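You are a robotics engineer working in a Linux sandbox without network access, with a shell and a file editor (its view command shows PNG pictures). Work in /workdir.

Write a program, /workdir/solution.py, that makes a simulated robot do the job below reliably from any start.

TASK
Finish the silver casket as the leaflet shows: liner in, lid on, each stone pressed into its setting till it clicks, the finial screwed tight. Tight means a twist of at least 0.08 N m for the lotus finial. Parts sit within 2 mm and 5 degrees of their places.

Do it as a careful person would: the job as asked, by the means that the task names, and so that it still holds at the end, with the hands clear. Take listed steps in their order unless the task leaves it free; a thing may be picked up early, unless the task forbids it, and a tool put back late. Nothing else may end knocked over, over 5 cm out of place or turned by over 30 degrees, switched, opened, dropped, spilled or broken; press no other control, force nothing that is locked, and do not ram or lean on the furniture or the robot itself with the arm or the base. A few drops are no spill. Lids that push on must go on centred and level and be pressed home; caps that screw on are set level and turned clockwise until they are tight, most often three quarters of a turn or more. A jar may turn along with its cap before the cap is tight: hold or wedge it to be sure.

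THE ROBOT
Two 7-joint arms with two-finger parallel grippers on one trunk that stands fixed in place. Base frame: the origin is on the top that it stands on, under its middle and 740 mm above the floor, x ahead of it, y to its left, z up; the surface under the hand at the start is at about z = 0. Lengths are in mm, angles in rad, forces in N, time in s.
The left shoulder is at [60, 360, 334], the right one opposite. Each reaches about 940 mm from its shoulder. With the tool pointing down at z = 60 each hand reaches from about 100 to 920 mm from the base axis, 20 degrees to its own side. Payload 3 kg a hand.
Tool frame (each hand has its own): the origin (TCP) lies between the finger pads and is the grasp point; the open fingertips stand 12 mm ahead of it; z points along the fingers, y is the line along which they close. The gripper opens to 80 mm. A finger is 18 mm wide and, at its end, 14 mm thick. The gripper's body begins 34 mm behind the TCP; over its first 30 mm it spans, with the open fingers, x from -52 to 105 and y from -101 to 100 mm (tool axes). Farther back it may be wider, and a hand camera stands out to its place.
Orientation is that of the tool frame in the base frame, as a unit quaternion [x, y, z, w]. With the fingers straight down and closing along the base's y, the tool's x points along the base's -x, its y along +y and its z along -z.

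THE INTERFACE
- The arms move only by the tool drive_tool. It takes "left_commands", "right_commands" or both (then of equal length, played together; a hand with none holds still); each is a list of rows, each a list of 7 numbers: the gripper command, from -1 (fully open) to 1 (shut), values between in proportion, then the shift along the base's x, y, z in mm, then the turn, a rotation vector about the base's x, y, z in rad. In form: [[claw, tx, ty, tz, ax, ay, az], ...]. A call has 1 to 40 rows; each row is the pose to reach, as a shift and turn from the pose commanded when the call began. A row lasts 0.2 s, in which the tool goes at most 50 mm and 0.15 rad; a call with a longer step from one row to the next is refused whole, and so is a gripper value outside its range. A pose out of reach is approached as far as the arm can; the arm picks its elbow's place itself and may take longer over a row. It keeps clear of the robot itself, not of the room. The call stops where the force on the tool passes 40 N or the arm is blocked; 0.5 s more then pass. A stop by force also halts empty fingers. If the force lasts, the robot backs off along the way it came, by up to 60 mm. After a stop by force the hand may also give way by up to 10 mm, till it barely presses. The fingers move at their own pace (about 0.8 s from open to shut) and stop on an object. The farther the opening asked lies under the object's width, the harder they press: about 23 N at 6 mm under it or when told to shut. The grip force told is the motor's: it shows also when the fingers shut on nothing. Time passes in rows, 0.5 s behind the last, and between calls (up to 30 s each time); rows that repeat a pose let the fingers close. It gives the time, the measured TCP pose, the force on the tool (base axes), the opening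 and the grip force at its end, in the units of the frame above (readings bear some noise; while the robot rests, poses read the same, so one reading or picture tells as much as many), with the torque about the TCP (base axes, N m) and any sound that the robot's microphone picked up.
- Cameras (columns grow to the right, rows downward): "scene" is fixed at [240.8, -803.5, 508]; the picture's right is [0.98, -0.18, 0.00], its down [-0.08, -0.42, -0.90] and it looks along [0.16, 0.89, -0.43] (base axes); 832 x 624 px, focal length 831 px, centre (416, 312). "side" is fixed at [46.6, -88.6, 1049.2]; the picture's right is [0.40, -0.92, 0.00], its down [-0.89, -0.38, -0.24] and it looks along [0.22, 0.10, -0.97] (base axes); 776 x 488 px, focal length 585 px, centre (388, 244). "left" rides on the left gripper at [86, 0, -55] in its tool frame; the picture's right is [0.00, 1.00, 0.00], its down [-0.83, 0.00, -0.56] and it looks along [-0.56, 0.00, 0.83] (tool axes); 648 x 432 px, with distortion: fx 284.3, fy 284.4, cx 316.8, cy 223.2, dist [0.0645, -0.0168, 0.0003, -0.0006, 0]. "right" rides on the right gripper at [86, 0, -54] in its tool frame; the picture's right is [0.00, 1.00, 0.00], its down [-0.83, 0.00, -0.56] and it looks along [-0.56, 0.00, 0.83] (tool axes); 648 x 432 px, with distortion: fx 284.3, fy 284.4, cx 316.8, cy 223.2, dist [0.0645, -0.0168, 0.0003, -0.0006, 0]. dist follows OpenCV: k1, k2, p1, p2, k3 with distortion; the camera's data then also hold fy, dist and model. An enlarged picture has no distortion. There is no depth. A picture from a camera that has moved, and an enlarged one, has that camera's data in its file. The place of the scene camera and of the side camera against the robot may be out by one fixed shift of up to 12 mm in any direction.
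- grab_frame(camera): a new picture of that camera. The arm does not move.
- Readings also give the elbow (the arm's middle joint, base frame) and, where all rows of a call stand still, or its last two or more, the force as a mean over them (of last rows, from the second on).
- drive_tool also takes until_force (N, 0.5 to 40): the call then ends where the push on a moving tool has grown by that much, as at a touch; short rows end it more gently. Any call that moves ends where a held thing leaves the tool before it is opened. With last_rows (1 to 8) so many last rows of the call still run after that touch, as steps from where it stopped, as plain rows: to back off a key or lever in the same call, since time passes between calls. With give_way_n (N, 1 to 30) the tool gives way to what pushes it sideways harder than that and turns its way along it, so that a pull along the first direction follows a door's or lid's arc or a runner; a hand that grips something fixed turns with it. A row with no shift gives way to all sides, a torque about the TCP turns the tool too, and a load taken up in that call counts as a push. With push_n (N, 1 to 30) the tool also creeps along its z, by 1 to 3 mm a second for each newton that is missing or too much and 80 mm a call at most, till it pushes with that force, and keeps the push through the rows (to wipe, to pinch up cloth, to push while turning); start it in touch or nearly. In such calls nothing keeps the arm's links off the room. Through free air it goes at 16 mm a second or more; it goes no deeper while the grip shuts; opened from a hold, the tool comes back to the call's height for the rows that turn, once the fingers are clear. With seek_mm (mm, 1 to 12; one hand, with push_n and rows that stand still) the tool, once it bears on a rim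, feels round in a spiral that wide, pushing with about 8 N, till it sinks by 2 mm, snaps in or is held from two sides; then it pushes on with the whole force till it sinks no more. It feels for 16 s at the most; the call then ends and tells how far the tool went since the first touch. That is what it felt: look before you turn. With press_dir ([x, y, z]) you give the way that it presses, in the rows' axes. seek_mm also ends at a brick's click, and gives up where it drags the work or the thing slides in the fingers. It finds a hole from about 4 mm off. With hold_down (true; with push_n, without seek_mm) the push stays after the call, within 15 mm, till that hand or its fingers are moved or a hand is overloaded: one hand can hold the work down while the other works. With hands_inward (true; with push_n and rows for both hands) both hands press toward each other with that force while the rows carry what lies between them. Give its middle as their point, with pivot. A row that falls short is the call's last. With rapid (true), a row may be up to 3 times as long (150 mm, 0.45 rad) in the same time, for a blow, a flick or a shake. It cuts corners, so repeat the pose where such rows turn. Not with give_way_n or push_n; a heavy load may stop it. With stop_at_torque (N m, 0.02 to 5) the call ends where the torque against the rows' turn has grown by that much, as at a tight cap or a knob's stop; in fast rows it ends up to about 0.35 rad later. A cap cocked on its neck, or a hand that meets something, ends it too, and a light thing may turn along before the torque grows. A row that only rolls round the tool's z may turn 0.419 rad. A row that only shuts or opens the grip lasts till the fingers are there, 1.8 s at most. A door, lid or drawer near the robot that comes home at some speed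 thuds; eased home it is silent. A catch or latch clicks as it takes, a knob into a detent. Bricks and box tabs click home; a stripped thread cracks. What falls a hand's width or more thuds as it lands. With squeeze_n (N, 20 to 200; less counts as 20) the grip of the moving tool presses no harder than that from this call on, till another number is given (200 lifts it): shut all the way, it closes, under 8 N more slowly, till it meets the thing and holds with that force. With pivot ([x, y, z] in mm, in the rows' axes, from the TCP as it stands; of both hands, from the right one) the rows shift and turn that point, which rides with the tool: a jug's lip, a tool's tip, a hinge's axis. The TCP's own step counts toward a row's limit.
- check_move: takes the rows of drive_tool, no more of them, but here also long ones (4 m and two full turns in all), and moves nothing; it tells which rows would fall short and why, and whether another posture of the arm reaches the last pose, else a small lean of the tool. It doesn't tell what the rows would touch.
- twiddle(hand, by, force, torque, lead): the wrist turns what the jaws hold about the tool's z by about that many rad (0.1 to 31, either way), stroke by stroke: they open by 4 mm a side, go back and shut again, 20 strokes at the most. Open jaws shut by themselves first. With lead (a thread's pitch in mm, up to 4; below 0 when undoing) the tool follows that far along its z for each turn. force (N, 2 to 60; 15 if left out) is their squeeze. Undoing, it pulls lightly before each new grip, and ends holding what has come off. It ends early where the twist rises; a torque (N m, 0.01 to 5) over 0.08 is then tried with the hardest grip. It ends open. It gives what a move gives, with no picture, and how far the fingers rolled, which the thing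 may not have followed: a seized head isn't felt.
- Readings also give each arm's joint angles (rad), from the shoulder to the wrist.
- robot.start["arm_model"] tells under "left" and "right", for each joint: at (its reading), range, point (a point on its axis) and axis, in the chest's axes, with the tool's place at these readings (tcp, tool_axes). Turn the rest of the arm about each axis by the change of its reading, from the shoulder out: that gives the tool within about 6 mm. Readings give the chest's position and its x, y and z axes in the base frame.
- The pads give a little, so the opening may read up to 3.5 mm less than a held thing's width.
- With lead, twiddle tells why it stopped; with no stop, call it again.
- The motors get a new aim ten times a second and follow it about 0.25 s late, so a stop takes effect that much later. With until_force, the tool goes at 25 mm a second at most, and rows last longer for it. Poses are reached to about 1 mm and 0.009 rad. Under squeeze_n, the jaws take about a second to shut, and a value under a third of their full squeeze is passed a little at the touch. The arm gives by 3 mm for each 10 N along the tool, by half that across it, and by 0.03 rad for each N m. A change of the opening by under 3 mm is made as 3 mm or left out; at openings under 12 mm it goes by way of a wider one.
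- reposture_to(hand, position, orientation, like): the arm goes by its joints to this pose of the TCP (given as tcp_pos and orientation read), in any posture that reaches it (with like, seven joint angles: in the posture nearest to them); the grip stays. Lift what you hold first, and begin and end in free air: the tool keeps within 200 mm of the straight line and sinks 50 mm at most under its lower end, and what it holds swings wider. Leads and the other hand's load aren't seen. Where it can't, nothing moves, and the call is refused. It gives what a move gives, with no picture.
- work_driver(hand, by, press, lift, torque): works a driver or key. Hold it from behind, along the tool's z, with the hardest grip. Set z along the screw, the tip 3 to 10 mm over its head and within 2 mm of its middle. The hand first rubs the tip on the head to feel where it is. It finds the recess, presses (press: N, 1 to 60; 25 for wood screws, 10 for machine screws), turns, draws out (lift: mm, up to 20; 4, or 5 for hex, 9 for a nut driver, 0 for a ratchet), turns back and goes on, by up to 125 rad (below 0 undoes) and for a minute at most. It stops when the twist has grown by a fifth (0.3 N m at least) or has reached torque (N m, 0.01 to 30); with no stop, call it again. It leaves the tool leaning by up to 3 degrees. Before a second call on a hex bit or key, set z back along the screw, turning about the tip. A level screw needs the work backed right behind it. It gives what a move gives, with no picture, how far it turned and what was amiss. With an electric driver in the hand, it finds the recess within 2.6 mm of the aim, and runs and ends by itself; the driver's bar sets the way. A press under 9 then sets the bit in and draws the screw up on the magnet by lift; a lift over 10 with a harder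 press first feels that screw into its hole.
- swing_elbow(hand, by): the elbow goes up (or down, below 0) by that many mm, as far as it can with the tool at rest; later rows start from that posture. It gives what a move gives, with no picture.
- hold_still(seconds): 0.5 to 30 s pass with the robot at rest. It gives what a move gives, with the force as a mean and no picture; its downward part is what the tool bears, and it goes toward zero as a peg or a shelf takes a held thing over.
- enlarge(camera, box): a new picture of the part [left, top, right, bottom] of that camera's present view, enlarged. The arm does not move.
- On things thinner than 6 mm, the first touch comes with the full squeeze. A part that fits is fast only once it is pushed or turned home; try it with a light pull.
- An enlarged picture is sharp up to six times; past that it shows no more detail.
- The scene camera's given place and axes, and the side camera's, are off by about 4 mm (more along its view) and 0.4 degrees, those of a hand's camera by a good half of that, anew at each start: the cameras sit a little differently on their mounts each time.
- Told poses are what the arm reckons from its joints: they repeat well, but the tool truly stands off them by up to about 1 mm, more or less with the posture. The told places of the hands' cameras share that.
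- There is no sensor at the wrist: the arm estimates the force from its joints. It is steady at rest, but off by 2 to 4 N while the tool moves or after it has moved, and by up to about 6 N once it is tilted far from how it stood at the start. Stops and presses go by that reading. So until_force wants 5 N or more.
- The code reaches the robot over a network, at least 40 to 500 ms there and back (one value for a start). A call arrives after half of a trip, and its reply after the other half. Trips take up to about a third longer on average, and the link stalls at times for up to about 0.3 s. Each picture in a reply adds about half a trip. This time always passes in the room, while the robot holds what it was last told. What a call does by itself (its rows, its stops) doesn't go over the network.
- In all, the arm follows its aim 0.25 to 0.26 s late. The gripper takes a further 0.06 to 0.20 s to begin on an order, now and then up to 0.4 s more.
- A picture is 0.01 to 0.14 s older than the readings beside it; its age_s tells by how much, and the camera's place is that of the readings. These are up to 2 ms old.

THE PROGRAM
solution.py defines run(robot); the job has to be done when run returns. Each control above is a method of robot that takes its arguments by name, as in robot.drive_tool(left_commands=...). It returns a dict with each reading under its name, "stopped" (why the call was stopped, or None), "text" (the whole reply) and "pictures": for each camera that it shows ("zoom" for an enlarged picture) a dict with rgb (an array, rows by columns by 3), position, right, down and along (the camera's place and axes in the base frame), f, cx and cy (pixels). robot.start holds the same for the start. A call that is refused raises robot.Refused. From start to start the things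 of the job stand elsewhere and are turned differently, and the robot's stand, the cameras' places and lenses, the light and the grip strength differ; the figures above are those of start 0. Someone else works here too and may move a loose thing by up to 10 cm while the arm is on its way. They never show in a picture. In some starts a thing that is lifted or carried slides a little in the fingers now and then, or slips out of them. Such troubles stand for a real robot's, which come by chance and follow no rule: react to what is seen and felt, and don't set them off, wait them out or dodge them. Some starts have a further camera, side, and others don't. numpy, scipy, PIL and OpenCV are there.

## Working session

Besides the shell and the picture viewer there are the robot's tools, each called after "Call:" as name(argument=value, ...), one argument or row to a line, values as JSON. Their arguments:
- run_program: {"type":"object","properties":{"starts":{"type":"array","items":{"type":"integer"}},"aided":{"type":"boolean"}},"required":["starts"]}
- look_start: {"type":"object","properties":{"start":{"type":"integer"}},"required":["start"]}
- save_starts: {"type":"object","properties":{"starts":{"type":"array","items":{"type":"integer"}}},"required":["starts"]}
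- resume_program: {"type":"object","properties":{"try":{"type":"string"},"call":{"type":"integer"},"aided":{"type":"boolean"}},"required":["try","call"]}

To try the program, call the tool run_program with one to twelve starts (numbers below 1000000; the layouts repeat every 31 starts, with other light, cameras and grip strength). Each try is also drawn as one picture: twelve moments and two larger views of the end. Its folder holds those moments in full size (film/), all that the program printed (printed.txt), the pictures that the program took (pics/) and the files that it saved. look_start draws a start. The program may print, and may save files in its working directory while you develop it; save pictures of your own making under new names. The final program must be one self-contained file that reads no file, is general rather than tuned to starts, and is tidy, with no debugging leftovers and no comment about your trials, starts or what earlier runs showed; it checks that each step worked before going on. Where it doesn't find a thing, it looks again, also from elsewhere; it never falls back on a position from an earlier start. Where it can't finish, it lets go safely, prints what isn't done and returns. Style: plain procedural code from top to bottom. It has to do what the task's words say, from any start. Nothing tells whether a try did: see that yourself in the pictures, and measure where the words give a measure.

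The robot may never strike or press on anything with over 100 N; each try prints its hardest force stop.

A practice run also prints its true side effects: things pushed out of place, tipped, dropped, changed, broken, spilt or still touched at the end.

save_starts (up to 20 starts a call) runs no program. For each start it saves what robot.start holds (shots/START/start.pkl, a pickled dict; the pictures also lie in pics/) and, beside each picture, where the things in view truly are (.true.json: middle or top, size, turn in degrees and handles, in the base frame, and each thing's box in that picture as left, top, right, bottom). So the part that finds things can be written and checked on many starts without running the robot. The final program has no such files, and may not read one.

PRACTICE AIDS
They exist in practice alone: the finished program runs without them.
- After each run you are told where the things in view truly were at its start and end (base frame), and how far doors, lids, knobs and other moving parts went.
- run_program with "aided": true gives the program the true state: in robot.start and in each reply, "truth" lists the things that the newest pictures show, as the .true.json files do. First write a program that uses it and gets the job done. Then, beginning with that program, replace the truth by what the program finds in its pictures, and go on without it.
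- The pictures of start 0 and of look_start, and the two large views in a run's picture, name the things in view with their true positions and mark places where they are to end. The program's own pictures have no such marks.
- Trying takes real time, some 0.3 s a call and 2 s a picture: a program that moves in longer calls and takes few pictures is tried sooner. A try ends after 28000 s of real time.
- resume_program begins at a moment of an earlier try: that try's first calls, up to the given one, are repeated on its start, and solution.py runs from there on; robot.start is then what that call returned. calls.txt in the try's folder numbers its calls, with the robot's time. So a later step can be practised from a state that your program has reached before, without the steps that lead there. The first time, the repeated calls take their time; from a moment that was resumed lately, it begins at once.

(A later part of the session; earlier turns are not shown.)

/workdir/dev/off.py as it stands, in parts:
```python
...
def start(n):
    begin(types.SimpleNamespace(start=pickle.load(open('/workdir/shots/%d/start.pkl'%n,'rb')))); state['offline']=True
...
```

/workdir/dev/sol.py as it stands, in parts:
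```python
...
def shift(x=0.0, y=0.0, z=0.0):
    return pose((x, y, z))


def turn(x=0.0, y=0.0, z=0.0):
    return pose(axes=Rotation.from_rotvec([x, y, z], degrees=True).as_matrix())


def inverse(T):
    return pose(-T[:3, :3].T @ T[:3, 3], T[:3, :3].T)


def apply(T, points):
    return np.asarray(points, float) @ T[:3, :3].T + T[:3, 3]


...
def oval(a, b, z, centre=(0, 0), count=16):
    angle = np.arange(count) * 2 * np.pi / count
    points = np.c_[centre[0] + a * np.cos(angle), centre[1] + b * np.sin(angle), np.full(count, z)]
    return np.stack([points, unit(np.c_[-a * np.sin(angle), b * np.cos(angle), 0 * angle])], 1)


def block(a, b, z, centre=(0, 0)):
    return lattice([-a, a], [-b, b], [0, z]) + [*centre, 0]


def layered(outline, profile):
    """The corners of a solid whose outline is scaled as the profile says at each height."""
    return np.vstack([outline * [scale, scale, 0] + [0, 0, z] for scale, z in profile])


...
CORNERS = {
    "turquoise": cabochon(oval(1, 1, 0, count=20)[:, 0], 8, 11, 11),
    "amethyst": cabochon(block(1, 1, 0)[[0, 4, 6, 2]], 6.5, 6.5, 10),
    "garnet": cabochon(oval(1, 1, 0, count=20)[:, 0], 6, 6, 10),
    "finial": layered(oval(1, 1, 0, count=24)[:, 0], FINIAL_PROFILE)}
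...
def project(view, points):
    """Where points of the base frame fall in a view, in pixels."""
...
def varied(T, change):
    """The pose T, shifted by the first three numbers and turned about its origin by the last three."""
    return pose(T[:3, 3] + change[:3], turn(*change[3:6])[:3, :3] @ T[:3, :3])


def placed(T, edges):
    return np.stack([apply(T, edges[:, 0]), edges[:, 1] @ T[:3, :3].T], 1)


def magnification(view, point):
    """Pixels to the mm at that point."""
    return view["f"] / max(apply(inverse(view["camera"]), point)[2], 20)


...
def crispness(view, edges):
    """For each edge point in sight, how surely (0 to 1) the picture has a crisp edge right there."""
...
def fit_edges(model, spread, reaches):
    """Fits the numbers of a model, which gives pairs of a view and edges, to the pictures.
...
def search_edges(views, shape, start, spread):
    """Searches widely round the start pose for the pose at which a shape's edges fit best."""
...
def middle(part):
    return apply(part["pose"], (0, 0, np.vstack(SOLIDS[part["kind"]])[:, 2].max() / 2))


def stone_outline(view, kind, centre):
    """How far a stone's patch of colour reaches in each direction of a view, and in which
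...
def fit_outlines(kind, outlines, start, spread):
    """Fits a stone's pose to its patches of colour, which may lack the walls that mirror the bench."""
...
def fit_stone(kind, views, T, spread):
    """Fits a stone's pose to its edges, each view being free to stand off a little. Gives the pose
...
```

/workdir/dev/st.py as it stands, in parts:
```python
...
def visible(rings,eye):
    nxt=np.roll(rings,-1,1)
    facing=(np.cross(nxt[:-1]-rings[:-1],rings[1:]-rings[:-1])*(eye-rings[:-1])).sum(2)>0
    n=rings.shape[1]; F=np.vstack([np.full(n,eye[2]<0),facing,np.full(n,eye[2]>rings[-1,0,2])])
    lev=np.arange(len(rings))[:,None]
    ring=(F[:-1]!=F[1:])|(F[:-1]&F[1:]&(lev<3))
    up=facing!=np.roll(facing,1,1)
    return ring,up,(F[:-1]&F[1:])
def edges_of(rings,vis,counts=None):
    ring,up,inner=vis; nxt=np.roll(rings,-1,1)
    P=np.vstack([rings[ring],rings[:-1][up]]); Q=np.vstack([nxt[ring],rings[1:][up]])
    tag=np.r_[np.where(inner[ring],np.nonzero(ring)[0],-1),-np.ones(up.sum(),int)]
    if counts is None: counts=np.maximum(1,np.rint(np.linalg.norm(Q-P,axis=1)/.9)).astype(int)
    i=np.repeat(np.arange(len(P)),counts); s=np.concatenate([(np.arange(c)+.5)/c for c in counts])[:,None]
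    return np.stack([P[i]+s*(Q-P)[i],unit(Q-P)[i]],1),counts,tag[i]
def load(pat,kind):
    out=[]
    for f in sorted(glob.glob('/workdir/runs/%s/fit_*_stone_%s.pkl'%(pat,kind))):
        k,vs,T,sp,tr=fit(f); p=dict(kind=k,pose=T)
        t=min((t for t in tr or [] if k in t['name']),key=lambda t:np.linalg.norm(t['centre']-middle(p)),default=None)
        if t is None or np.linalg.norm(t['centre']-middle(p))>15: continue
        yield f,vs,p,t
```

```bash
cd /workdir/dev/src; cat 70_handle.py 80_assemble.py 90_main.py 99_trace.py
```

```text
# ---------------------------------------------------------------- taking up and putting down

def above(T, height):
    return shift(z=height) @ T


def slant(hand, T, part):
    """How far from the vertical the hand's camera looks at a part when the tool is at T; None if it
    does not have the whole part in plain sight."""
    view = dict(state["lens"][hand], tool=T, camera=T @ state["mount"][hand], opening=state["opening"][hand])
    pixels = project(view, middle(part) + 1.3 * (corners(part) - middle(part)))
    ray = np.linspace(middle(part), view["camera"][:3, 3], 30)[2:]
    if sample(unobstructed(view), pixels[:, None]).all() and (ray[:, 2] > state["heights"][2][cells(ray)]).all():
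        return np.degrees(np.arccos(unit(ray[-1] - ray[0])[2]))
    return None


def side_steps(hand, part):
    """Tool poses a step from the present one that show a part from other directions: for a small
    part the steepest and the flattest view that can be had."""
    hover = tool(hand)
    axes = np.array([unit(np.cross(hover[:3, 1], (0, 0, -1))), hover[:3, 1], (0, 0, 1)])
    if part["kind"] not in CORNERS:
        orders = [[(-70, 0, 0), (-50, 0, 0), (50, 0, 25), (0, 0, 50)]]
    else:
        steps = [step for step in lattice(range(-90, 91, 30), (0, -70, 70), (0, 30)) if step[:2].any()]
        slants = [(slant(hand, shift(*step @ axes) @ hover, part), step) for step in steps]
        orders = [[step for _, step in sorted((abs(angle - best) + np.linalg.norm(step) / 10, tuple(step))
                                              for angle, step in slants if angle is not None)][:12] for best in (5, 62)]
    places = [next((T for T in (shift(*step @ axes) @ hover for step in order) if way_is_clear(hand, T)), None) for order in orders]
    return [T for T in places if T is not None]


def look_from_above(hand, part):
    """Measures the part under the hand, from there and from a step or two aside."""
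    hover, views = tool(hand), []
    for place in side_steps(hand, part) + [hover]:
        if views and place is not hover:
            move(hand, hover, stride=25)
        move(hand, place, stride=25, rest=2)
        views.append(view_of(hand, part))
        if state["held"]:
            views[-1] = past(views[-1], apply(views[-1]["tool"], corners(*state["held"][1:])))
    return locate(part, views)


def inspect(part):
    """Measures a part from wherever a hand can look down on it. False if it is not there."""
    targets = [shift(*middle(part)) @ shift(z=height) @ downward(yaw, tilt)
               for yaw in range(0, 360, 30) for tilt in (0, 30) for height in (70, 120)]
    map_obstacles()
    hand = travel_to_any(targets, costs=[T[2, 3] / 40 for T in targets])
    if hand:
        map_obstacles(without=part if part["kind"] in CORNERS else None)
        set_opening(hand, 60)
    return bool(hand) and look_from_above(hand, part)


def approach(part, job):
    """Brings a hand over a part and measures it there. Gives the plan for taking it up, or None
    if the part is not there."""
    hand, height, measured = None, HOVER[part["kind"]], False
    for _ in range(14):
        plan = best_plan(part, job, settled=hand)
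        trace("plan", part["kind"], middle(part), plan and (plan["hand"][0], round(float(plan["cost"]), 1), plan["final"], round(heading(plan["tool"]) + 180), round(np.degrees(np.arcsin(plan["tool"][2, 0]))), plan["after"], round(plan["opening"])))  #D
        if plan is None and measured:
            break
        if plan is None:
            there = inspect(part)
        else:
            gap, angle = apart(tool(plan["hand"]), above(plan["tool"], height))
            if plan["hand"] == hand and gap < 12 and angle < 10:
                return plan
            hand = plan["hand"] if travel(plan["hand"], plan["tool"], plan["q"], height) else None
            if hand is None:
                continue
            set_opening(hand, max(plan["opening"], 40))
            there = look_from_above(hand, part)
        if not there:
            return None
        measured = True
    raise Stuck(f"the {part['kind']} lies where neither hand can take it up")


def squared(part, T):
    """A part's pose once the fingers of the tool at T have turned it square to their pads."""
    if part["kind"] in ROUND or lean(part["pose"]) > 8:
        return part["pose"]
    return part["pose"] @ turn(z=(heading(T) - heading(part["pose"]) + 45) % 90 - 45)


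def take_up(hand, part, target, opening):
    """Grips a part from above and lifts it. False if something is in the fingers' way or the grip fails."""
    height = tool(hand)[2, 3] - target[2, 3]
    state["opening"][hand] = opening
    settle(hand, above(target, height), within=1.0)
    if not (lower(hand, height - 6) or lower(hand, 5, stride=1.2)):
        settle(hand, target, within=0.5, until_force=9)
        set_opening(hand, 0)
        trace("gripped", part["kind"], "width", reading(hand, "width"), "off", difference(target, tool(hand))[0])  #D
        hold = inverse(tool(hand)) @ squared(part, tool(hand))
        hold[1, 3] -= apply(hold, (0, 0, GRIPS[part["kind"]][0]))[1]
        if holds(hand, part):
            nudge(hand, (0, 0, 12), stride=3, rest=2)
            if holds(hand, part):
                state["held"] = (hand, part, hold)
            else:
                trace("grip lost", reading(hand, "width"))  #D
                lower(hand, 12, stride=1.5, force=6)
        if not state["held"]:
            set_opening(hand, opening)
    else: trace("blocked", difference(target, tool(hand))[0])  #D
    nudge(hand, (0, 0, target[2, 3] + 45 - tool(hand)[2, 3]), stride=12)
    return bool(state["held"])


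def let_go(by):
    """Opens the holding hand a little and draws it straight up."""
    hand, part, hold = state["held"]
    part["pose"], state["held"] = tool(hand) @ hold, None
    set_opening(hand, reading(hand, "width") + by)
    nudge(hand, (0, 0, 24), stride=6)


def put_down(job, tilt):
    """Sets the held part down on a free spot, the tool at that tilt or as near it as can be."""
    hand, part, hold = state["held"]
    map_obstacles(without=part)
    spots = free_spots(hand, part, job)
    for share in (1, 0.8, 0.5, 0):
        tools, costs = [], []
        for x, y, z, cost in spots:
            for yaw in range(0, 360, 20):
                T = downward(yaw, tilt * share)
                centre = middle(dict(part, pose=T @ hold))
                lowest = min(corners(part, T @ hold)[:, 2].min(), apply(T, finger_points(0))[:, 2].min() - 0.6)
                tools.append(shift(x - centre[0], y - centre[1], z - lowest) @ T)
                outward = unit(np.array([x - 60, y - 360 * SIDE[hand]]))
                costs.append(cost + 4 * abs((T @ hold)[:2, 2] @ outward + 0.3))     # a lying part's top to the side
        costs = costs + body_crowding(tools) + finger_crowding(tools, float(reading(hand, "width")) + 12)
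        for _, i, q in reachable(hand, tools, costs, 25)[:5]:
            if travel(hand, tools[i], q, 25):
                if not lower(hand, tool(hand)[2, 3] - tools[i][2, 3] - 5, force=8):
                    lower(hand, 5.4, stride=1, force=6)
                let_go(by=12)
                trace("put down", show(part["pose"]), "tilt", tilt * share)  #D
                return
    raise Stuck(f"there is no room to put the {part['kind']} down")


# ---------------------------------------------------------------- putting the parts in their places

def held_pose(hand, part, hold):
    """Where the held part now sits in the hand; None if it has slid too far to be set like that."""
    kind = part["kind"]
    view = view_of(hand, dict(part, pose=tool(hand) @ hold))
    expected = view["tool"] @ hold
    if kind in STONES:
        dump("held", kind, [view], expected, None)  #D
        outline = stone_outline(view, kind, middle(dict(part, pose=expected)))
        if outline is None:
            return None
        rim = -outline["reach"][COMPASS[:, 1].argmin()]             # the picture shows its base uppermost
        slid = (rim - project(view, corners(part, expected))[:, 1].min()) / magnification(view, expected[:3, 3])
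        trace("in hand", kind, "slid", slid)  #D
        return hold if abs(slid) < 1.6 else None
    if kind == "finial":
        T, quality = fit_shape(kind, [view], expected, [1.5, 1.5, 0.1, 0.1, 0.1, 0.1])
        trace("in hand finial", difference(expected, T)[0], quality)  #D
        return hold if quality > 0.25 and apart(T, expected)[0] < 2.2 else None
    T, quality = best_shape(kind, [view], [(expected, [1, 1, 1, 1, 1, 1.5]), (expected, [3, 3, 3, 5, 5, 5])], 0.6)
    good = quality > 0.45 and lean(T) < 7
    trace("in hand", kind, "moved (tool axes)", (inverse(view["tool"]) @ T)[:3, 3] - hold[:3, 3], np.degrees(difference(expected, T)[1]), quality, good)  #D
    return inverse(view["tool"]) @ T if good else None


def aim(hand, part, hold, job):
    """The tool pose that seats the held part."""
    now = tool(hand) @ hold
    goal = shift(*seat(job)[:3, 3]) @ turn(z=heading(seat(job)))
    if part["kind"] in ("garnet", "finial"):
        goal = shift(*goal[:3, 3]) @ turn(z=heading(now))
    else:
        goal = min((goal @ turn(z=by) for by in symmetries(part["kind"])), key=lambda T: apart(T, now)[1])
    if part["kind"] in CORNERS:
        level = downward(heading(goal) - heading(now) + heading(tool(hand)) + 180)
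        return shift(*goal[:3, 3] - (level @ hold)[:3, 3]) @ level
    return goal @ inverse(hold)


def bring(hand, part, hold, job):
    """Carries the held part over its place and measures both. Gives how it is held there; None if
    it has to be put down again."""
    for _ in range(4):
        ways = placings(hand, part, hold, job)
        if ways and travel(hand, *ways[0][1:], HOVER[part["kind"]]):
            return held_pose(hand, part, hold) if look_from_above(hand, job["host"]) else None
    return None


def set_box(hand, part, hold, target, job):
    """Lowers the liner or the lid into the casket and presses it home. True if it then sits in
    its place; if it sticks on the way, the hand keeps it."""
    entry = height = 42 if part["kind"] == "liner" else 12
    move(hand, above(target, entry + 4), stride=12)
    settle(hand, above(target, entry))
    for stride in (1.5, 1, 1):          # the rim may guide it in with a touch or two
        touched = height > 4 and lower(hand, height - 3, stride=stride)
        before, height = height, tool(hand)[2, 3] - target[2, 3]
        trace("box going down", touched, difference(target, tool(hand))[0], reading(hand, "ft_force"))  #D
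        if not touched or height > before - 1:
            break
    if height < 5:
        lower(hand, 14, stride=0.6, force=18)
    trace("box down", part["kind"], difference(target, tool(hand))[0], reading(hand, "ft_force"))  #D
    if tool(hand)[2, 3] > target[2, 3] + 3:
        nudge(hand, (0, 0, entry + 20), stride=6)
        return False
    let_go(by=12)
    part["pose"] = seat(job)
    if part["kind"] == "lid":
        move(hand, above(target, HOVER["lid"]), stride=25)
        if not look_from_above(hand, part):
            return False
    return np.abs(part["pose"][:3, 3] - seat(job)[:3, 3]).max() < 2.5 and lean(part["pose"]) < 1.5


def clicked():
    return state["heard"].rfind("snap") > state["heard"].rfind("pop")


def press(hand, target):
    """Presses with the shut fingertips, step by step and free of side force, till a click comes."""
    set_opening(hand, 0)
    move(hand, above(target, 10), stride=8)
    settle(hand, above(target, 7))
    idle = reading(hand, "ft_force")
    nudge(hand, (0, 0, -5), stride=0.8, rest=2)
    for _ in range(20):
        force = reading(hand, "ft_force") - idle
        trace("  press", difference(target, tool(hand))[0], force)  #D
        if clicked() or force[2] > 33 or tool(hand)[2, 3] < target[2, 3] - 3:
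            break
        if not nudge(hand, (0.12 * force[0], 0.12 * force[1], -1), stride=0.5, rest=2):
            break
    trace("pressed", clicked(), difference(target, tool(hand))[0], reading(hand, "ft_force") - idle)  #D
    nudge(hand, (0, 0, 45), stride=10)


def set_stone(hand, part, hold, target, job):
    """Stands a stone in the mouth of its setting and presses it home. True if it clicked in;
    otherwise the hand takes it out again."""
    move(hand, above(target, 10), stride=8)
    settle(hand, above(target, 6), within=0.25)
    state["heard"] = ""
    idle = reading(hand, "ft_force")  #D
    nudge(hand, (0, 0, -5), stride=0.8, rest=2)
    trace("stone down", part["kind"], difference(target, tool(hand))[0], reading(hand, "ft_force") - idle)  #D
    let_go(by=6)
    top = seat(job)[:3, 3] + (0, 0, CORNERS[part["kind"]][:, 2].max() + FINGERTIP)
    press(hand, pose(top, target[:3, :3]))
    if clicked():
        part["pose"] = target @ hold
        return True
    take_up(hand, part, above(target, 1.3), width_along(part, target[:3, 1]) + 8)
    return False


def twist(hand, by):
    """Turns the finial with the fingers. Gives how far they rolled and why they stopped."""
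    reply = call("twiddle", hand=hand, by=by, force=15, torque=0.14, lead=PITCH * np.sign(by).item())
    trace("twist", by, reply.get("fingers rolled"), reply["stopped"], tool(hand)[:3, 3], reading(hand, "width"))  #D
    return abs(reply.get("fingers rolled") or 0), reply["stopped"] or ""


def screw_on(hand, part, hold, target, job):
    """Sets the finial on the stud and screws it down. True if it ran down the thread to a tight
    stop; otherwise the hand takes it off again."""
    move(hand, above(target, 16), stride=8)
    settle(hand, above(target, 11), within=0.25)
    lower(hand, 12, stride=1, force=6)
    trace("finial down", difference(target, tool(hand))[0])  #D
    if tool(hand)[2, 3] < target[2, 3] + 7.6:
        keep()  #D
        turned, stop = 0, ""
        while turned < 60 and not stop:
            rolled, stop = twist(hand, 12.6)
            turned += max(rolled, 1)
            state["opening"][hand] = float(reading(hand, "width"))
            nudge(hand, (*(target - tool(hand))[:2, 3], 0), stride=2)
        if turned > 22 and "twist" in stop:
            part["pose"], state["held"] = seat(job), None
            nudge(hand, (0, 0, 45), stride=8)
            return True
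        for _ in range(3):
            if reading(hand, "grasp_force") < 3:
                twist(hand, -25.0)
        set_opening(hand, 0)
    nudge(hand, (0, 0, 45), stride=4)
    return False


def next_part(kind):
    """The likeliest loose part of that kind; looks over the bench again if none is known."""
    for again in range(3):
        if again:
            survey()
        loose = [part for part in parts_of(kind) if not part.get("set")]
        if loose:
            return max(loose, key=lambda part: part["score"])
    raise Stuck(f"no loose {kind} is to be seen")


def attempt(part, job):
    """Takes a part up and sets it in its place (True), or on a free spot for a better grip."""
    plan = approach(part, job)
    if plan is None:
        state["missing"].append((part["kind"], middle(part)))
        survey()
        return False
    hand = plan["hand"]
    if not take_up(hand, part, plan["tool"], plan["opening"]):
        state["refused"][hand].append(plan["q"])
        survey()
        return False
    hold = bring(*state["held"], job) if plan["final"] else None
    if hold is not None:
        state["held"] = (hand, part, hold)
        setter = set_stone if part["kind"] in STONES else screw_on if part["kind"] == "finial" else set_box
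        if setter(hand, part, hold, aim(hand, part, hold, job), job):
            return True
    if state["held"]:
        put_down(job, plan["after"])
    return False


def install(job):
    """Goes on fetching a part of the job's kind until one sits in its place."""
    for _ in range(16):
        part = next_part(job["kind"])
        part["score"] = 2
        try:
            if attempt(part, job):
                part["set"] = True
                return
        except Slipped:
            trace("slipped")  #D
            survey()
    raise Stuck(f"the {job['kind']} would not go in its place")


# ---------------------------------------------------------------- the job

# Each step: the part, what it goes on, its place there, and how far it stands proud at first.
STEPS = ([("liner", "casket", (0, 0, 16), 0), ("lid", "casket", (0, 0, 46), 0)]
         + [(kind, "lid", (*at, LID_TOP), 1.5) for kind in STONES for at in SETTINGS[kind]]
         + [("finial", "lid", (0, 0, BOSS_TOP), 4)])


def begin(robot):
    start = robot.start
    state.clear()
    state.update(robot=robot, now=start, heard="", parts=[], missing=[], surveys=0, held=None, steps=list(STEPS), random=np.random.default_rng(0),
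                 arms=start["arm_model"], chest=np.array(start["chest position"], float),
                 opening={hand: 80.0 for hand in HANDS}, parked={hand: False for hand in HANDS},
                 refused={hand: [] for hand in HANDS})
    state["lens"] = {hand: start["pictures"][hand] for hand in HANDS}
    state["told mount"] = {hand: inverse(tool(hand)) @ told_camera(state["lens"][hand]) for hand in HANDS}
    state["mount"] = dict(state["told mount"])
    unseen = np.clip(1.5 * (MAP_X - 340), 90, 275) + 900 * (MAP_X > 740)
    state["ground"] = np.maximum(robot_heights(), unseen).astype(np.float32)
    map_obstacles()


def prepare():
    """Calibrates the hand cameras, maps the bench and makes sure of the casket's place."""
    for hand in HANDS:
        hand_back_off(hand)
    for hand in HANDS:
        calibrate(hand)
    for _ in range(4):
        survey()
        for casket in parts_of("casket"):
            if inspect(casket):
                return
            state["missing"].append(("casket", middle(casket)))
            casket["set"] = False
    raise Stuck("the casket is not to be seen")


def assemble():
    while state["steps"]:
        keep()  #D
        kind, host, at, proud = state["steps"][0]
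        install(dict(kind=kind, host=parts_of(host)[0], at=at, proud=proud))
        state["steps"].pop(0)


def withdraw():
    """Lowers whatever is still held until it rests, lets go and lifts the hands clear."""
    if state["held"]:
        hand, state["held"] = state["held"][0], None
        for _ in range(6):
            if lower(hand, 80, stride=2.5, force=7):
                break
        set_opening(hand, reading(hand, "width") + 12)
    for hand in HANDS:
        rise(hand, 250)


def run(robot):
    begin(robot)
    try:
        prepare()
        assemble()
    except (Stuck, robot.Refused) as reason:
        print(f"Stopped: {reason}. Not done:", ", ".join(step[0] for step in state["steps"]))
    withdraw()
np.set_printoptions(precision=2, suppress=True, linewidth=200, legacy="1.25")  #D
def trace(*words):  #D
    line = " ".join([f"[{state.get('now',{}).get('time_s',0):.0f}]"] + [str(round(float(w), 2) if isinstance(w, (float, np.floating)) else w) for w in words])  #D
    if state.get("offline"): print(line)  #D
    else: open("trace.txt", "a").write(line + "\n")  #D
def show(T): return np.r_[T[:3, 3], heading(T), lean(T)]  #D
def check(part):  #D
    near = [t for t in state.get("truth") or [] if part["kind"] in t["name"].split()[-1]]  #D
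    if near:  #D
        t = min(near, key=lambda t: np.linalg.norm(t["centre"] - middle(part)))  #D
        trace("   truth err", part["kind"], middle(part) - t["centre"], "yaw", (heading(part["pose"]) - t["yaw"] + 45) % 90 - 45, "tilt", t["tilt"])  #D
def keep():  #D
    import pickle; pickle.dump({k: v for k, v in state.items() if k not in ("robot", "now", "heights")}, open("state_%02d_%.2f.pkl" % (11 - len(state["steps"]), state["now"]["time_s"]), "wb"))  #D
def dump(tag, kind, views, start, spread):  #D
    if state.get("offline") or state.get("dumped") is views[-1]["rgb"]: return  #D
    import pickle; state["dumped"] = views[-1]["rgb"]; state["dumps"] = state.get("dumps", 0) + 1  #D
    pickle.dump((kind, [{k: v for k, v in view.items() if k != "log"} for view in views], start, spread, state.get("truth")), open("fit_%04d_%03d_%s_%s.pkl" % (state["now"]["time_s"], state["dumps"], tag, kind), "wb"))  #D
def watch(control, reply):  #D
    for hand in HANDS if "left_tcp_pos" in reply else ():  #D
        q = np.array(reply[hand + "_joint angles"]); old = state.setdefault("oldq", {}).get(hand, q)  #D
        if abs(q[2] - old[2]) > .45 or hand not in state["oldq"]: trace("  swivel", hand, control, reading(hand, "tcp_pos"), q); state["oldq"][hand] = q  #D
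```

```bash
cd /workdir/dev; cat off.py st.py t_all.py t_all2.py t_st.py t_shape.py; cat build.sh resume.sh tr.sh ed.py
```

```text
import sol,pickle,time,types,json,glob,os,re,numpy as np,cv2
from sol import *
from vis import sheet
def start(n):
    begin(types.SimpleNamespace(start=pickle.load(open('/workdir/shots/%d/start.pkl'%n,'rb')))); state['offline']=True
def pic(f):
    f=os.path.splitext(f)[0]; c=json.load(open(f+'.json')); c['rgb']=cv2.imread(f+'.png')[:,:,::-1].copy(); return c
def view(f,hand,w):
    state['now']=dict(state['now'],**{hand+'_width':w}); return make_view(hand,pic(f))
def surveyed(n,run='013'):
    start(n); fs=[f for f in sorted(glob.glob('/workdir/runs/%s_start%d/pics/*.png'%(run,n))) if '/000_' not in f and 'zoom' not in f]
    return [view(f,'left' if 'left' in f else 'right',8) for f in fs]
def truth(n):
    out={}
    for f in glob.glob('/workdir/shots/%d/pics/*.true.json'%n):
        for t in json.load(open(f))['things']: out[(t['name'],tuple(t['centre']))]=t
    return list(out.values())
SET=[0,1,3,6,10,11,12,14,19,25,28,30]
K4=np.load('/workdir/dev/k004.npy'); K4T=pose(K4[:3],turn(*K4[3:6])[:3,:3])
def pk(f,hand='right',w=None):
    c=pickle.load(open(f,'rb')); state['now']=dict(state['now'],**{hand+'_width':c['reading'][hand+'_width'] if w is None else w}); return make_view(hand,c)
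def draw(v,P,col=(0,255,0),im=None):
    im=v['rgb'][:,:,::-1].copy() if im is None else im
    for u in project(v,P): cv2.circle(im,(int(round(u[0]*8)),int(round(u[1]*8))),8,col,-1,cv2.LINE_AA,3)
    return im
def scene(n):
    f='/tmp/scene%d.pkl'%n; start(n)
    if not os.path.exists(f):
        vs=surveyed(n); found=read_bench(vs,[]); T=truth(n)
        for p in found:
            if sum(o['kind']==p['kind'] for o in state['parts'])<len(SETTINGS.get(p['kind'],'1')): state['parts'].append(p)
        for p in state['parts']:
            t=min(T,key=lambda t:np.hypot(*(t['centre']-middle(p))[:2]))
            if p['kind'] in STONES and p['kind'] in t['name']: p['pose']=shift(*t['centre'])@turn(z=t['yaw'])@turn(y=t['tilt'])@shift(z=-5)
        pickle.dump((state['parts'],state['ground']),open(f,'wb'))
    state['parts'],state['ground']=pickle.load(open(f,'rb'))
    by=lambda k:[p for p in state['parts'] if p['kind']==k]; casket=by('casket')[0]; lid=by('lid')[0]
    return [dict(kind='liner',host=casket,at=(0,0,16),proud=0,p=by('liner')[0]),dict(kind='lid',host=casket,at=(0,0,46),proud=0,p=lid)]+[dict(kind=k,host=lid,at=(*a,10),proud=1.5,p=p) for k in STONES for a,p in zip(SETTINGS[k],by(k))]+[dict(kind='finial',host=lid,at=(0,0,24),proud=4,p=by('finial')[0])]
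def fit(f):
    kind,vs,T,sp,tr=pickle.load(open(f,'rb'))
    for v in vs: v['log']=np.log(cv2.GaussianBlur(np.asarray(v['rgb'],np.float32),(0,0),.8)+12); v['grain']=np.median(np.linalg.norm(np.diff(v['log'],axis=0),axis=2))
    return kind,vs,T,sp,tr
def kept(run,step,k=0):
    n=int(run.split('start')[1]); start(n); now=state['now']
    state.update(pickle.load(open(sorted(glob.glob('/workdir/runs/%s/state_%02d_*.pkl'%(run,step)))[k],'rb'))); state['offline']=True; state['now']=dict(now); map_obstacles()
def ideal(n):
    """scene from the truth"""
    start(n); T=truth(n); by=lambda k:[t for t in T if t['name'].endswith(k)]
    def P(kind,t,h): return dict(kind=kind,score=1,pose=shift(*t['centre'])@turn(z=t['yaw'])@turn(y=t['tilt'])@shift(z=-h))
    board=[P('board',t,4) for t in by('board')]
    c=by('silver casket'); casket=P('casket',c[0],32) if c else dict(kind='casket',score=1,pose=shift(*CASK[n],0)@turn(z=-90))
    casket['set']=True
    parts=[casket]+board+[P('liner',t,14) for t in by('liner')]+[P('lid',t,16) for t in by('lid') if 'casket' in t['name']]+[P(k,t,5) for k in STONES for t in by(k)]+[P('finial',t,17) for t in by('finial')]
    g=1.45*(MAP_X-505)
    for t in by('leaflet'):
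        o=(MAP_X-t['centre'][0]+1j*(MAP_Y-t['centre'][1]))*np.exp(-1j*np.radians(t['yaw']+90))
        g=np.maximum(g,1.45*(o.real+96+4)-5*np.maximum(np.abs(o.imag)-225,0))
    g=g.clip(0,272)+900*(MAP_X>690)
    g=np.max([g,np.clip(1.4*(np.abs(MAP_Y-casket['pose'][1,3])-450),0,210),robot_heights()],0)
    for t in by('link rest'): g=np.maximum(g,43*footprint(apply(shift(*t['centre'])@turn(z=t['yaw']),block(t['size'][0]/2,t['size'][1]/2,1))))
    state['ground']=g.astype(np.float32); state['parts']=parts
    by=lambda k:[p for p in parts if p['kind']==k]; lid=(by('lid')+[dict(kind='lid',pose=casket['pose']@shift(z=46))])[0]
    return [dict(kind='liner',host=casket,at=(0,0,16),proud=0,p=p) for p in by('liner')]+[dict(kind='lid',host=casket,at=(0,0,46),proud=0,p=p) for p in by('lid')]+[dict(kind=k,host=lid,at=(*a,10),proud=1.5,p=p) for k in STONES for a,p in zip(SETTINGS[k],by(k))]+[dict(kind='finial',host=lid,at=(0,0,24),proud=4,p=p) for p in by('finial')]
CASK={0: (263, 10), 1: (263, 60), 2: (263, 60), 3: (213, 110), 4: (263, 60), 5: (213, 10), 6: (263, 110), 7: (263, 110), 8: (263, 60), 9: (263, 60), 10: (213, 60), 12: (263, 260), 13: (213, 10), 14: (263, 60), 15: (263, 10), 16: (263, 60), 17: (263, 60), 18: (213, 110), 19: (263, 110), 20: (263, 10), 21: (263, 60), 22: (263, 160), 23: (263, 60), 24: (263, 60), 26: (263, 60), 27: (263, 60), 28: (263, 460), 29: (263, 60), 30: (213, 10),11:(263,60),25:(263,160)}
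from off import *
import sol; sol.dump=lambda *a: None; sol.trace=lambda *a: None
def rings_of(kind,a,b,prof):
    base=block(a,b,0)[[0,4,6,2]] if kind=='amethyst' else oval(a,b,0,count=20)[:,0]
    return layered(base,prof).reshape(len(prof),-1,3)
def visible(rings,eye):
    nxt=np.roll(rings,-1,1)
    facing=(np.cross(nxt[:-1]-rings[:-1],rings[1:]-rings[:-1])*(eye-rings[:-1])).sum(2)>0
    n=rings.shape[1]; F=np.vstack([np.full(n,eye[2]<0),facing,np.full(n,eye[2]>rings[-1,0,2])])
    lev=np.arange(len(rings))[:,None]
    ring=(F[:-1]!=F[1:])|(F[:-1]&F[1:]&(lev<3))
    up=facing!=np.roll(facing,1,1)
    return ring,up,(F[:-1]&F[1:])
def edges_of(rings,vis,counts=None):
    ring,up,inner=vis; nxt=np.roll(rings,-1,1)
    P=np.vstack([rings[ring],rings[:-1][up]]); Q=np.vstack([nxt[ring],rings[1:][up]])
    tag=np.r_[np.where(inner[ring],np.nonzero(ring)[0],-1),-np.ones(up.sum(),int)]
    if counts is None: counts=np.maximum(1,np.rint(np.linalg.norm(Q-P,axis=1)/.9)).astype(int)
    i=np.repeat(np.arange(len(P)),counts); s=np.concatenate([(np.arange(c)+.5)/c for c in counts])[:,None]
    return np.stack([P[i]+s*(Q-P)[i],unit(Q-P)[i]],1),counts,tag[i]
def load(pat,kind):
    out=[]
    for f in sorted(glob.glob('/workdir/runs/%s/fit_*_stone_%s.pkl'%(pat,kind))):
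        k,vs,T,sp,tr=fit(f); p=dict(kind=k,pose=T)
        t=min((t for t in tr or [] if k in t['name']),key=lambda t:np.linalg.norm(t['centre']-middle(p)),default=None)
        if t is None or np.linalg.norm(t['centre']-middle(p))>15: continue
        yield f,vs,p,t
from st import *
import sys
start(13); out=[]; pats=sys.argv[2:] or ['0[234]*']
for kind in STONES:
  for pat in pats:
    for i,(f,vs,p,t) in enumerate(load(pat,kind)):
        if i%2!=int(sys.argv[1]): continue
        state['last fits']=[]; R=locate_stone(p,vs)
        out.append((f[14:-4],kind,len(vs),t,R,state['last fits']))
pickle.dump(out,open('/tmp/all%s.pkl'%sys.argv[1],'wb'))
from off import *
import collections
D=sum([pickle.load(open('/tmp/all%d.pkl'%k,'rb')) for k in (0,1)],[]); print(len(D),collections.Counter((d[1][0],d[3]['tilt']) for d in D))
M=collections.defaultdict(list)
for f,kind,n,t,R,fits in sorted(D,key=lambda d:d[0]):
    good=[x for x in fits if abs(lean(x[2])-t['tilt'])<9]; bad=[x for x in fits if abs(lean(x[2])-t['tilt'])>=9]
    mg=max([x[0] for x in good],default=-99)-max([x[0] for x in bad],default=-99)
    if R is not None:
        e=middle(dict(kind=kind,pose=R))-t['centre']; M[kind,t['centre'][2]>11].append(np.r_[mg,max(fits,key=lambda x:x[0])[1],np.hypot(*e[:2]),corners(dict(kind=kind,pose=R))[:,2].min()-8*(t['centre'][2]>11)])
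    if R is None or mg<4: print(f[:22],kind[:4],n,'z%d'%t['centre'][2],'t%d'%t['tilt'],'->',None if R is None else round(lean(R)),' '.join('%d:%.0f/%.2f'%(lean(c),a,b) for a,b,c in fits))
for k,v in sorted(M.items()): print(k,len(v),np.percentile(v,[0,50,100],axis=0).T.ravel())
from off import *
import sol,sys; sol.dump=lambda *a: None
start(13); tiles=[]; N=230
for f in sys.argv[1:]:
    f=glob.glob('/workdir/runs/%s*_stone_*'%f)[0]
    kind,vs,T,sp,tr=fit(f); p=dict(kind=kind,pose=T); t=min((t for t in tr if kind in t['name']),key=lambda t:np.linalg.norm(t['centre']-middle(p)),default=dict(centre=middle(p),tilt=None,yaw=heading(T),size=None))
    R=locate_stone(p,vs); print(t['centre'],t['tilt'],t['yaw'],t['size'])
    os_=[stone_outline(v,kind,middle(p)) for v in vs]
    U=R if len(sys.argv)%2 else min((F[2] for F in state["last fits"]),key=lambda U:abs(lean(U)-t["tilt"]))
    for v,o in zip(vs,os_):
        c=project(v,apply(U,(0,0,5))); r=int((14 if kind=='turquoise' else 11)*magnification(v,U[:3,3])); k=N/(2*r)
        im=cv2.resize(cv2.getRectSubPix(v['rgb'][:,:,::-1].copy(),(2*r,2*r),tuple(map(float,c))),(N,N),interpolation=cv2.INTER_CUBIC); im=(255*(im/255)**.65).astype(np.uint8)
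        M=lambda u:tuple(int(x) for x in ((u-c)*k+N/2-.5)*8)
        P=project(v,apply(U,CORNERS[kind])).astype(np.float32)
        for u in project(v,apply(U,stone_edges(kind,v,U)[::2,0])): cv2.circle(im,M(u),9,(0,0,255) if kind!='garnet' else (0,255,0),-1,cv2.LINE_AA,3)
        if 0:
            for i in range(48): cv2.circle(im,M(np.linalg.solve(COMPASS[[i,i-1]],o['reach'][[i,i-1]])),7,(0,255,255),-1,cv2.LINE_AA,3)
        tiles.append(im)
tiles+=[0*tiles[0]]*(-len(tiles)%6)
cv2.imwrite('/workdir/v/a.png',np.vstack([np.hstack(tiles[i:i+6]) for i in range(0,len(tiles),6)]))
from off import *
import sol,sys; sol.dump=lambda *a: None; sol.trace=lambda *a: None
from scipy.sparse import lil_matrix
start(13); kind=sys.argv[1]; D=[]
for f in sorted(glob.glob('/workdir/runs/02[68]*/fit_*_stone_%s*'%kind)):
    _,vs,T,sp,tr=fit(f); p=dict(kind=kind,pose=T)
    t=min((t for t in tr if kind in t['name']),key=lambda t:np.linalg.norm(t['centre']-middle(p)),default=None)
    if t is None or np.linalg.norm(t['centre']-middle(p))>8 or len(vs)<2 or t['centre'][2]>7: continue
    O=[stone_outline(v,kind,middle(p)) for v in vs]
    if None in O: continue
    if t['tilt'] not in (0,180): continue
    H=CORNERS[kind][:,2].max()
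    U=shift(*t['centre'])@turn(z=t['yaw'])@turn(y=t['tilt'])@shift(z=-H/2)
    U,m=fit_stone(kind,O,U,[5,5,5,.1,.1,30])
    for o in O: o['view']={k:v for k,v in o['view'].items() if k not in ('log','rgb','free')}
    D.append((O,U,t['tilt'],m))
print(len(D),'dumps',sum(d[2]==180 for d in D),'upside down; median misfit',np.median([d[3] for d in D]))
D=[d for d in D if d[2]==180]+[d for d in D if d[2]==0][::max(1,len(D)//45)]
base={'amethyst':block(6.5,6.5,0)[::2],'garnet':oval(6,6,0)[:,0],'turquoise':oval(8,11,0)[:,0]}[kind]; H=CORNERS[kind][:,2].max()
def shape(s): return layered(base,[(s[0],0),(1,s[1]),(1,s[2]),(s[3],H-2.2),(s[4],H-1),(s[5],H)])
s0=np.array([.86,1,6,.85,.68,.4])
def res(x):
    C=shape(x[:6]); out=[(x[:6]-s0)/[.3,1,2,.3,.3,.3]]
    for k,(O,U,_,_) in enumerate(D):
        y=x[6+5*k:11+5*k]; P=apply(varied(U,np.r_[y[:3],0,0,y[3]]),C)
        out.append(np.r_[np.arcsinh(np.concatenate([outline_gaps(o,P)+y[4]*(o['plain']>0) for o in O])/.1),y[4]/.05])
    return np.concatenate(out)
n=6+5*len(D); S=lil_matrix((6+97*len(D),n)); S[:,:6]=1
for k in range(len(D)): S[6+97*k:103+97*k,6+5*k:11+5*k]=1
r=least_squares(res,np.r_[s0,np.zeros(n-6)],jac_sparsity=S,max_nfev=40,x_scale=np.r_[.1,1,1,.1,.1,.1,np.tile([1,1,1,5,.3],len(D))])
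Y=r.x[6:].reshape(-1,5); print(kind,r.x[:6],'rms',np.sqrt(np.mean(r.fun**2))*.1,'offset',np.median(Y[:,4]),'dz',np.median(Y[:,2]),'z',np.median([D[k][1][2,3]+Y[k,2] for k in range(len(D)) if D[k][2]==0]))
#!/bin/bash
# build.sh [final]  -> /workdir/solution.py (and dev/sol.py for offline use)
cd /workdir/dev
cat src/*.py > sol.py
if [ "$1" = final ]; then grep -v '#D$' sol.py > ../solution.py; else cp sol.py ../solution.py; fi
[ -n "$2" ] && cat "$2" >> ../solution.py
python3 -c "import ast;ast.parse(open('/workdir/solution.py').read())"
#!/bin/bash
# resume.sh RUN STEP [extra] -> builds solution.py that resumes at the kept state of that step; prints call number
f=$(ls /workdir/runs/$1/state_$(printf %02d $2)_*.pkl | sort -t_ -k4 -n | ${PICK:-head -1}); t=$(basename $f .pkl | cut -d_ -f3)
cat > /tmp/res.py <<F

def run(robot):
    import pickle
    state.clear(); state.update(pickle.load(open("$f", "rb")), robot=robot, now=robot.start)
    if "left_tcp_pos" not in robot.start: call("hold_still", seconds=0.5)
    map_obstacles()
    try:
        resumed()
    except Stuck as reason:
        print("Not done:", reason)
    withdraw()
def resumed(): assemble()
F
[ -n "$3" ] && cat $3 >> /tmp/res.py
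/workdir/dev/build.sh dev /tmp/res.py
echo "time $t"; grep -n "" /workdir/runs/$1/calls.txt | python3 -c "
import sys,re
t=$t; L=[l for l in sys.stdin]
for l in L:
    m=re.search(r'(\d+\.\d+) s',l)
    if m and abs(float(m.group(1))-t)<.6: print(l[:110].rstrip())"
#!/bin/bash
# tr.sh RUN from to [width]
awk -F'[][]' -v a=$2 -v b=$3 '$2>=a && $2<=b' /workdir/runs/$1/trace.txt | grep -v "${SKIP:-  press\|survey\|truth err}" | sed 's/  */ /g; s/\[ /[/g; s/ \]/]/g' | sed -E "s/(plans [a-z]+ \[\([^)]*\)).*/\1/" | cut -c1-${4:-150}
def sub(f,a,b):
    s=open('/workdir/dev/src/'+f).read(); assert s.count(a)==1,(f,a,s.count(a)); open('/workdir/dev/src/'+f,'w').write(s.replace(a,b))
def redef(f,name,new):
    """replace top-level def name by new text"""
    import re
    s=open('/workdir/dev/src/'+f).read()
    m=re.search(r'^def %s\(.*?(?=^\S|\Z)'%name,s[:],re.S|re.M) if False else None
    i=s.index('\ndef %s('%name)+1 if ('\ndef %s('%name) in s else None
    assert i is not None,(f,name)
    m=re.search(r'\n\n\n(?=\S)|\n*\Z',s[i:]); j=i+m.start()
    new=new.strip('\n')
    out=s[:i]+new+s[j:] if new else s[:i]+s[j:].lstrip('\n')
    open('/workdir/dev/src/'+f,'w').write(out)
```

```bash
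cd /workdir/dev; cat > _a.py <<'E'
from st import *
import sys
start(13); kind=sys.argv[1]
D=[d for d in load('029*',kind) if len(d[1])==3 and d[3]['tilt']==0][::int(sys.argv[2])]
print(len(D))
base={'turquoise':(oval(1,1,0,count=20)[:,0],8,11,11),'amethyst':(block(1,1,0)[[0,4,6,2]],6.5,6.5,10),'garnet':(oval(1,1,0,count=20)[:,0],6,6,10)}[kind]
def cab(outline,a,b,height,w):
    dome=[(s,w+sh*(height-w)) for s,sh in ((1,0),(.93,.33),(.74,.7),(.4,1))]
    return np.vstack([outline*[a-.7,b-.7,0],layered(outline*[a,b,0],[(1,.8)]+dome)])
for w,dh in [(6,0),(6.5,0),(7,0),(7.5,0),(8,0),(8.5,0)]:
    CORNERS[kind]=cab(*base[:3],base[3]+dh,w); R=[]
    for f,vs,p,t in D:
        fl=8*(t['centre'][2]>11); U=shift(*t['centre'][:2],fl)@turn(z=t['yaw'])
        O=[o for o in (stone_outline(v,kind,middle(dict(kind=kind,pose=U))) for v in vs) if o]
        U=fit_outlines(kind,O,U,[4,4,4,.3,.3,30])
        T,s=fit_stone(kind,vs,U,[.7,.7,.9,.1,.1,4]); R.append((s.mean(),T[2,3]-fl))
    R=np.array(R); print(w,dh,R.mean(0),R.std(0),flush=True)
E
(timeout 550 python3 _a.py turquoise 3 > /tmp/a1 2>&1 &  timeout 550 python3 _a.py garnet 3 > /tmp/a2 2>&1; wait); cat /tmp/a1 /tmp/a2
```

```text
5
6 0 [0.74 0.11] [0.05 1.47]
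6.5 0 [ 0.74 -0.21] [0.05 1.44]
7 0 [ 0.77 -0.59] [0.06 1.37]
7.5 0 [ 0.78 -1.03] [0.06 1.29]
8 0 [ 0.76 -1.48] [0.06 1.27]
8.5 0 [ 0.75 -2.12] [0.05 1.1 ]
11
6 0 [0.91 0.55] [0.04 0.32]
6.5 0 [0.96 0.06] [0.03 0.39]
7 0 [ 0.98 -0.58] [0.02 0.45]
7.5 0 [ 0.98 -1.08] [0.01 0.49]
8 0 [ 0.93 -1.63] [0.04 0.56]
8.5 0 [ 0.83 -2.08] [0.07 0.63]
```

```bash
cd /workdir/dev; cat > _b.py <<'E'
from st import *
import sys
start(13); kind='turquoise'; tiles=[]; N=400
D=[d for d in load('029*',kind) if len(d[1])==3 and d[3]['tilt']==0][::4][:3]
for f,vs,p,t in D:
    fl=8*(t['centre'][2]>11); U=shift(*t['centre'][:2],fl)@turn(z=t['yaw']); print(f,t['centre'],t['size'])
    for v in vs:
        c=project(v,apply(U,(0,0,5))); r=int(15*magnification(v,U[:3,3]))
        im=cv2.resize(cv2.getRectSubPix(v['rgb'][:,:,::-1].copy(),(2*r,2*r),tuple(map(float,c))),(N,N),interpolation=cv2.INTER_CUBIC); tiles.append(im)
cv2.imwrite('/workdir/v/a.png',np.vstack([np.hstack(tiles[i:i+3]) for i in range(0,len(tiles),3)]))
E
python3 _b.py
```

```text
/workdir/runs/029_start0/fit_0335_015_stone_turquoise.pkl [261.0, -146.0, 14.0] [16.0, 22.0, 11.0]
/workdir/runs/029_start28/fit_0236_009_stone_turquoise.pkl [252.0, 335.0, 14.0] [16.0, 22.0, 11.0]
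/workdir/runs/029_start44/fit_0300_014_stone_turquoise.pkl [265.0, -234.0, 14.0] [16.0, 22.0, 11.0]
```

View /workdir/v/a.png

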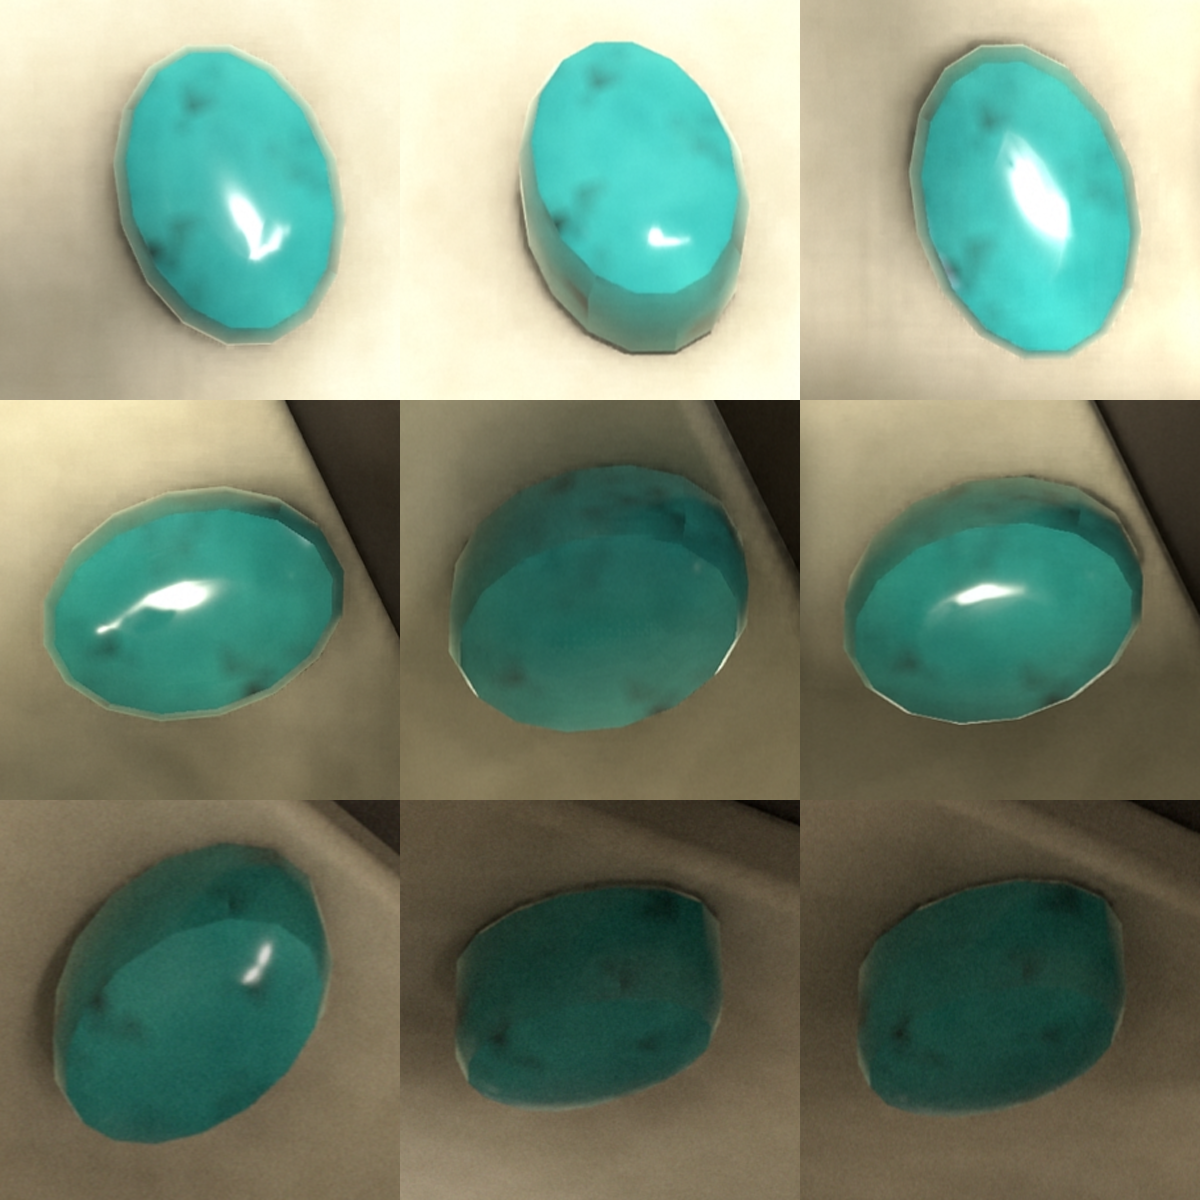

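```bash
cd /workdir/dev; cat > _a.py <<'E'
from st import *
import sys
start(13); kind=sys.argv[1]
D=[d for d in load('029*',kind) if len(d[1])==3 and d[3]['tilt'] in (0,180,90)]
D=[d for d in D if d[3]['tilt']==0][::int(sys.argv[2])]+[d for d in D if d[3]['tilt']==180][:2]
print(len(D))
n=int(sys.argv[3]); ph=float(sys.argv[4])
O_,a,b,H={'turquoise':(oval(1,1,0,count=n)[:,0],8,11,11),'amethyst':(block(1,1,0)[[0,4,6,2]],6.5,6.5,10),'garnet':(oval(1,1,0,count=n)[:,0],6,6,10)}[kind]
O_=apply(turn(z=ph),O_)
def rings(s):
    return np.array([O_*[a-s[0],b-s[0],0],O_*[a,b,0]+[0,0,s[1]],O_*[a,b,0]+[0,0,s[2]],O_*[a,b,0]*s[3]+[0,0,s[4]],O_*[a,b,0]*s[5]+[0,0,H-1.1],O_*[a,b,0]*.4+[0,0,H-.2]])
def vis(r,eye):
    ring,up,inner=visible(r,eye); ring=ring.copy(); ring[2]&=~inner[2]; ring[3]|=inner[3]; return ring,up,inner
s=np.array(eval(sys.argv[5]),float); U=[]
for f,vs,p,t in D:
    fl=8*(t['centre'][2]>11); T=shift(*t['centre'][:2],fl+H/2)@turn(z=t['yaw'])@turn(y=t['tilt'])@shift(z=-H/2)
    O=[o for o in (stone_outline(v,kind,middle(dict(kind=kind,pose=T))) for v in vs) if o]
    CORNERS[kind]=rings(s).reshape(-1,3)
    T=fit_outlines(kind,O,T,[4,4,.3,.1,.1,30]); U.append(search_edges(vs,lambda v,T:edges_of(rings(s),vis(rings(s),apply(inverse(T),v['camera'][:3,3])))[0],T,[.5,.5,.5,.1,.1,3]))
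for it in range(3):
    V=[[vis(rings(s),apply(inverse(T),v['camera'][:3,3])) for v in d[1]] for d,T in zip(D,U)]
    C=[[edges_of(rings(s),w)[1] for w in W] for W in V]
    def model(x):
        r=rings(s+x[:6]); out=[]
        for k,(d,T) in enumerate(zip(D,U)):
            y=x[6+10*k:16+10*k]; T=varied(T,np.r_[y[:3],0,0,y[3]])
            out+=[(v,placed(shift(*v['camera'][:3,:2]@sl)@T,edges_of(r,w,c)[0])) for v,w,c,sl in zip(d[1],V[k],C[k],y[4:].reshape(3,2))]
        return out
    x,q=fit_edges(model,[.3,.3,1,.05,1,.1]+[.7,.7,.7,4,.3,.3,.3,.3,.3,.3]*len(D),(.6,.35))
    M=model(x); s=s+x[:6]; U=[varied(T,np.r_[x[6+10*k:9+10*k],0,0,x[9+10*k]]) for k,T in enumerate(U)]
    print(kind,s,round(q,2),'crisp',np.mean([crispness(*m).mean() for m in M]).round(3),'z',np.array([apply(T,rings(s).reshape(-1,3))[:,2].min()-8*(d[3]['centre'][2]>11) for T,d in zip(U,D)]),flush=True)
E
(timeout 550 python3 _a.py turquoise 2 16 0 '[.7,.8,6.5,.9,8.5,.7]' > /tmp/a1 2>&1 &  timeout 550 python3 _a.py garnet 4 16 0 '[.7,.8,6,.9,7.5,.7]' > /tmp/a2 2>&1; wait); cat /tmp/a1 /tmp/a2
```

```text
7
turquoise [0.55 0.54 6.88 0.9  9.07 0.75] 0.98 crisp 0.923 z [ 0.1   0.23 -0.85  0.02 -0.28 -0.32 -0.24]
turquoise [0.58 0.54 6.89 0.9  9.11 0.76] 0.98 crisp 0.923 z [-0.07  0.15 -1.06 -0.04 -0.36 -0.41 -0.28]
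turquoise [0.61 0.57 6.91 0.9  9.14 0.75] 0.98 crisp 0.925 z [-0.17  0.13 -1.12 -0.04 -0.41 -0.44 -0.31]
9
garnet [0.55 0.58 6.93 1.   7.09 0.75] 0.89 crisp 0.953 z [ 0.02 -0.02 -0.14  0.31 -0.15 -0.25 -0.18 -0.36 -0.13]
garnet [0.65 0.67 7.16 1.   7.04 0.78] 0.99 crisp 0.974 z [-0.26 -0.51 -0.26  0.21 -0.18 -0.44  0.37 -0.63 -0.33]
garnet [0.69 0.75 7.07 1.   7.08 0.78] 0.98 crisp 0.951 z [-0.53 -0.6   0.13  0.53 -0.03 -0.27  0.6  -0.42 -0.14]
```

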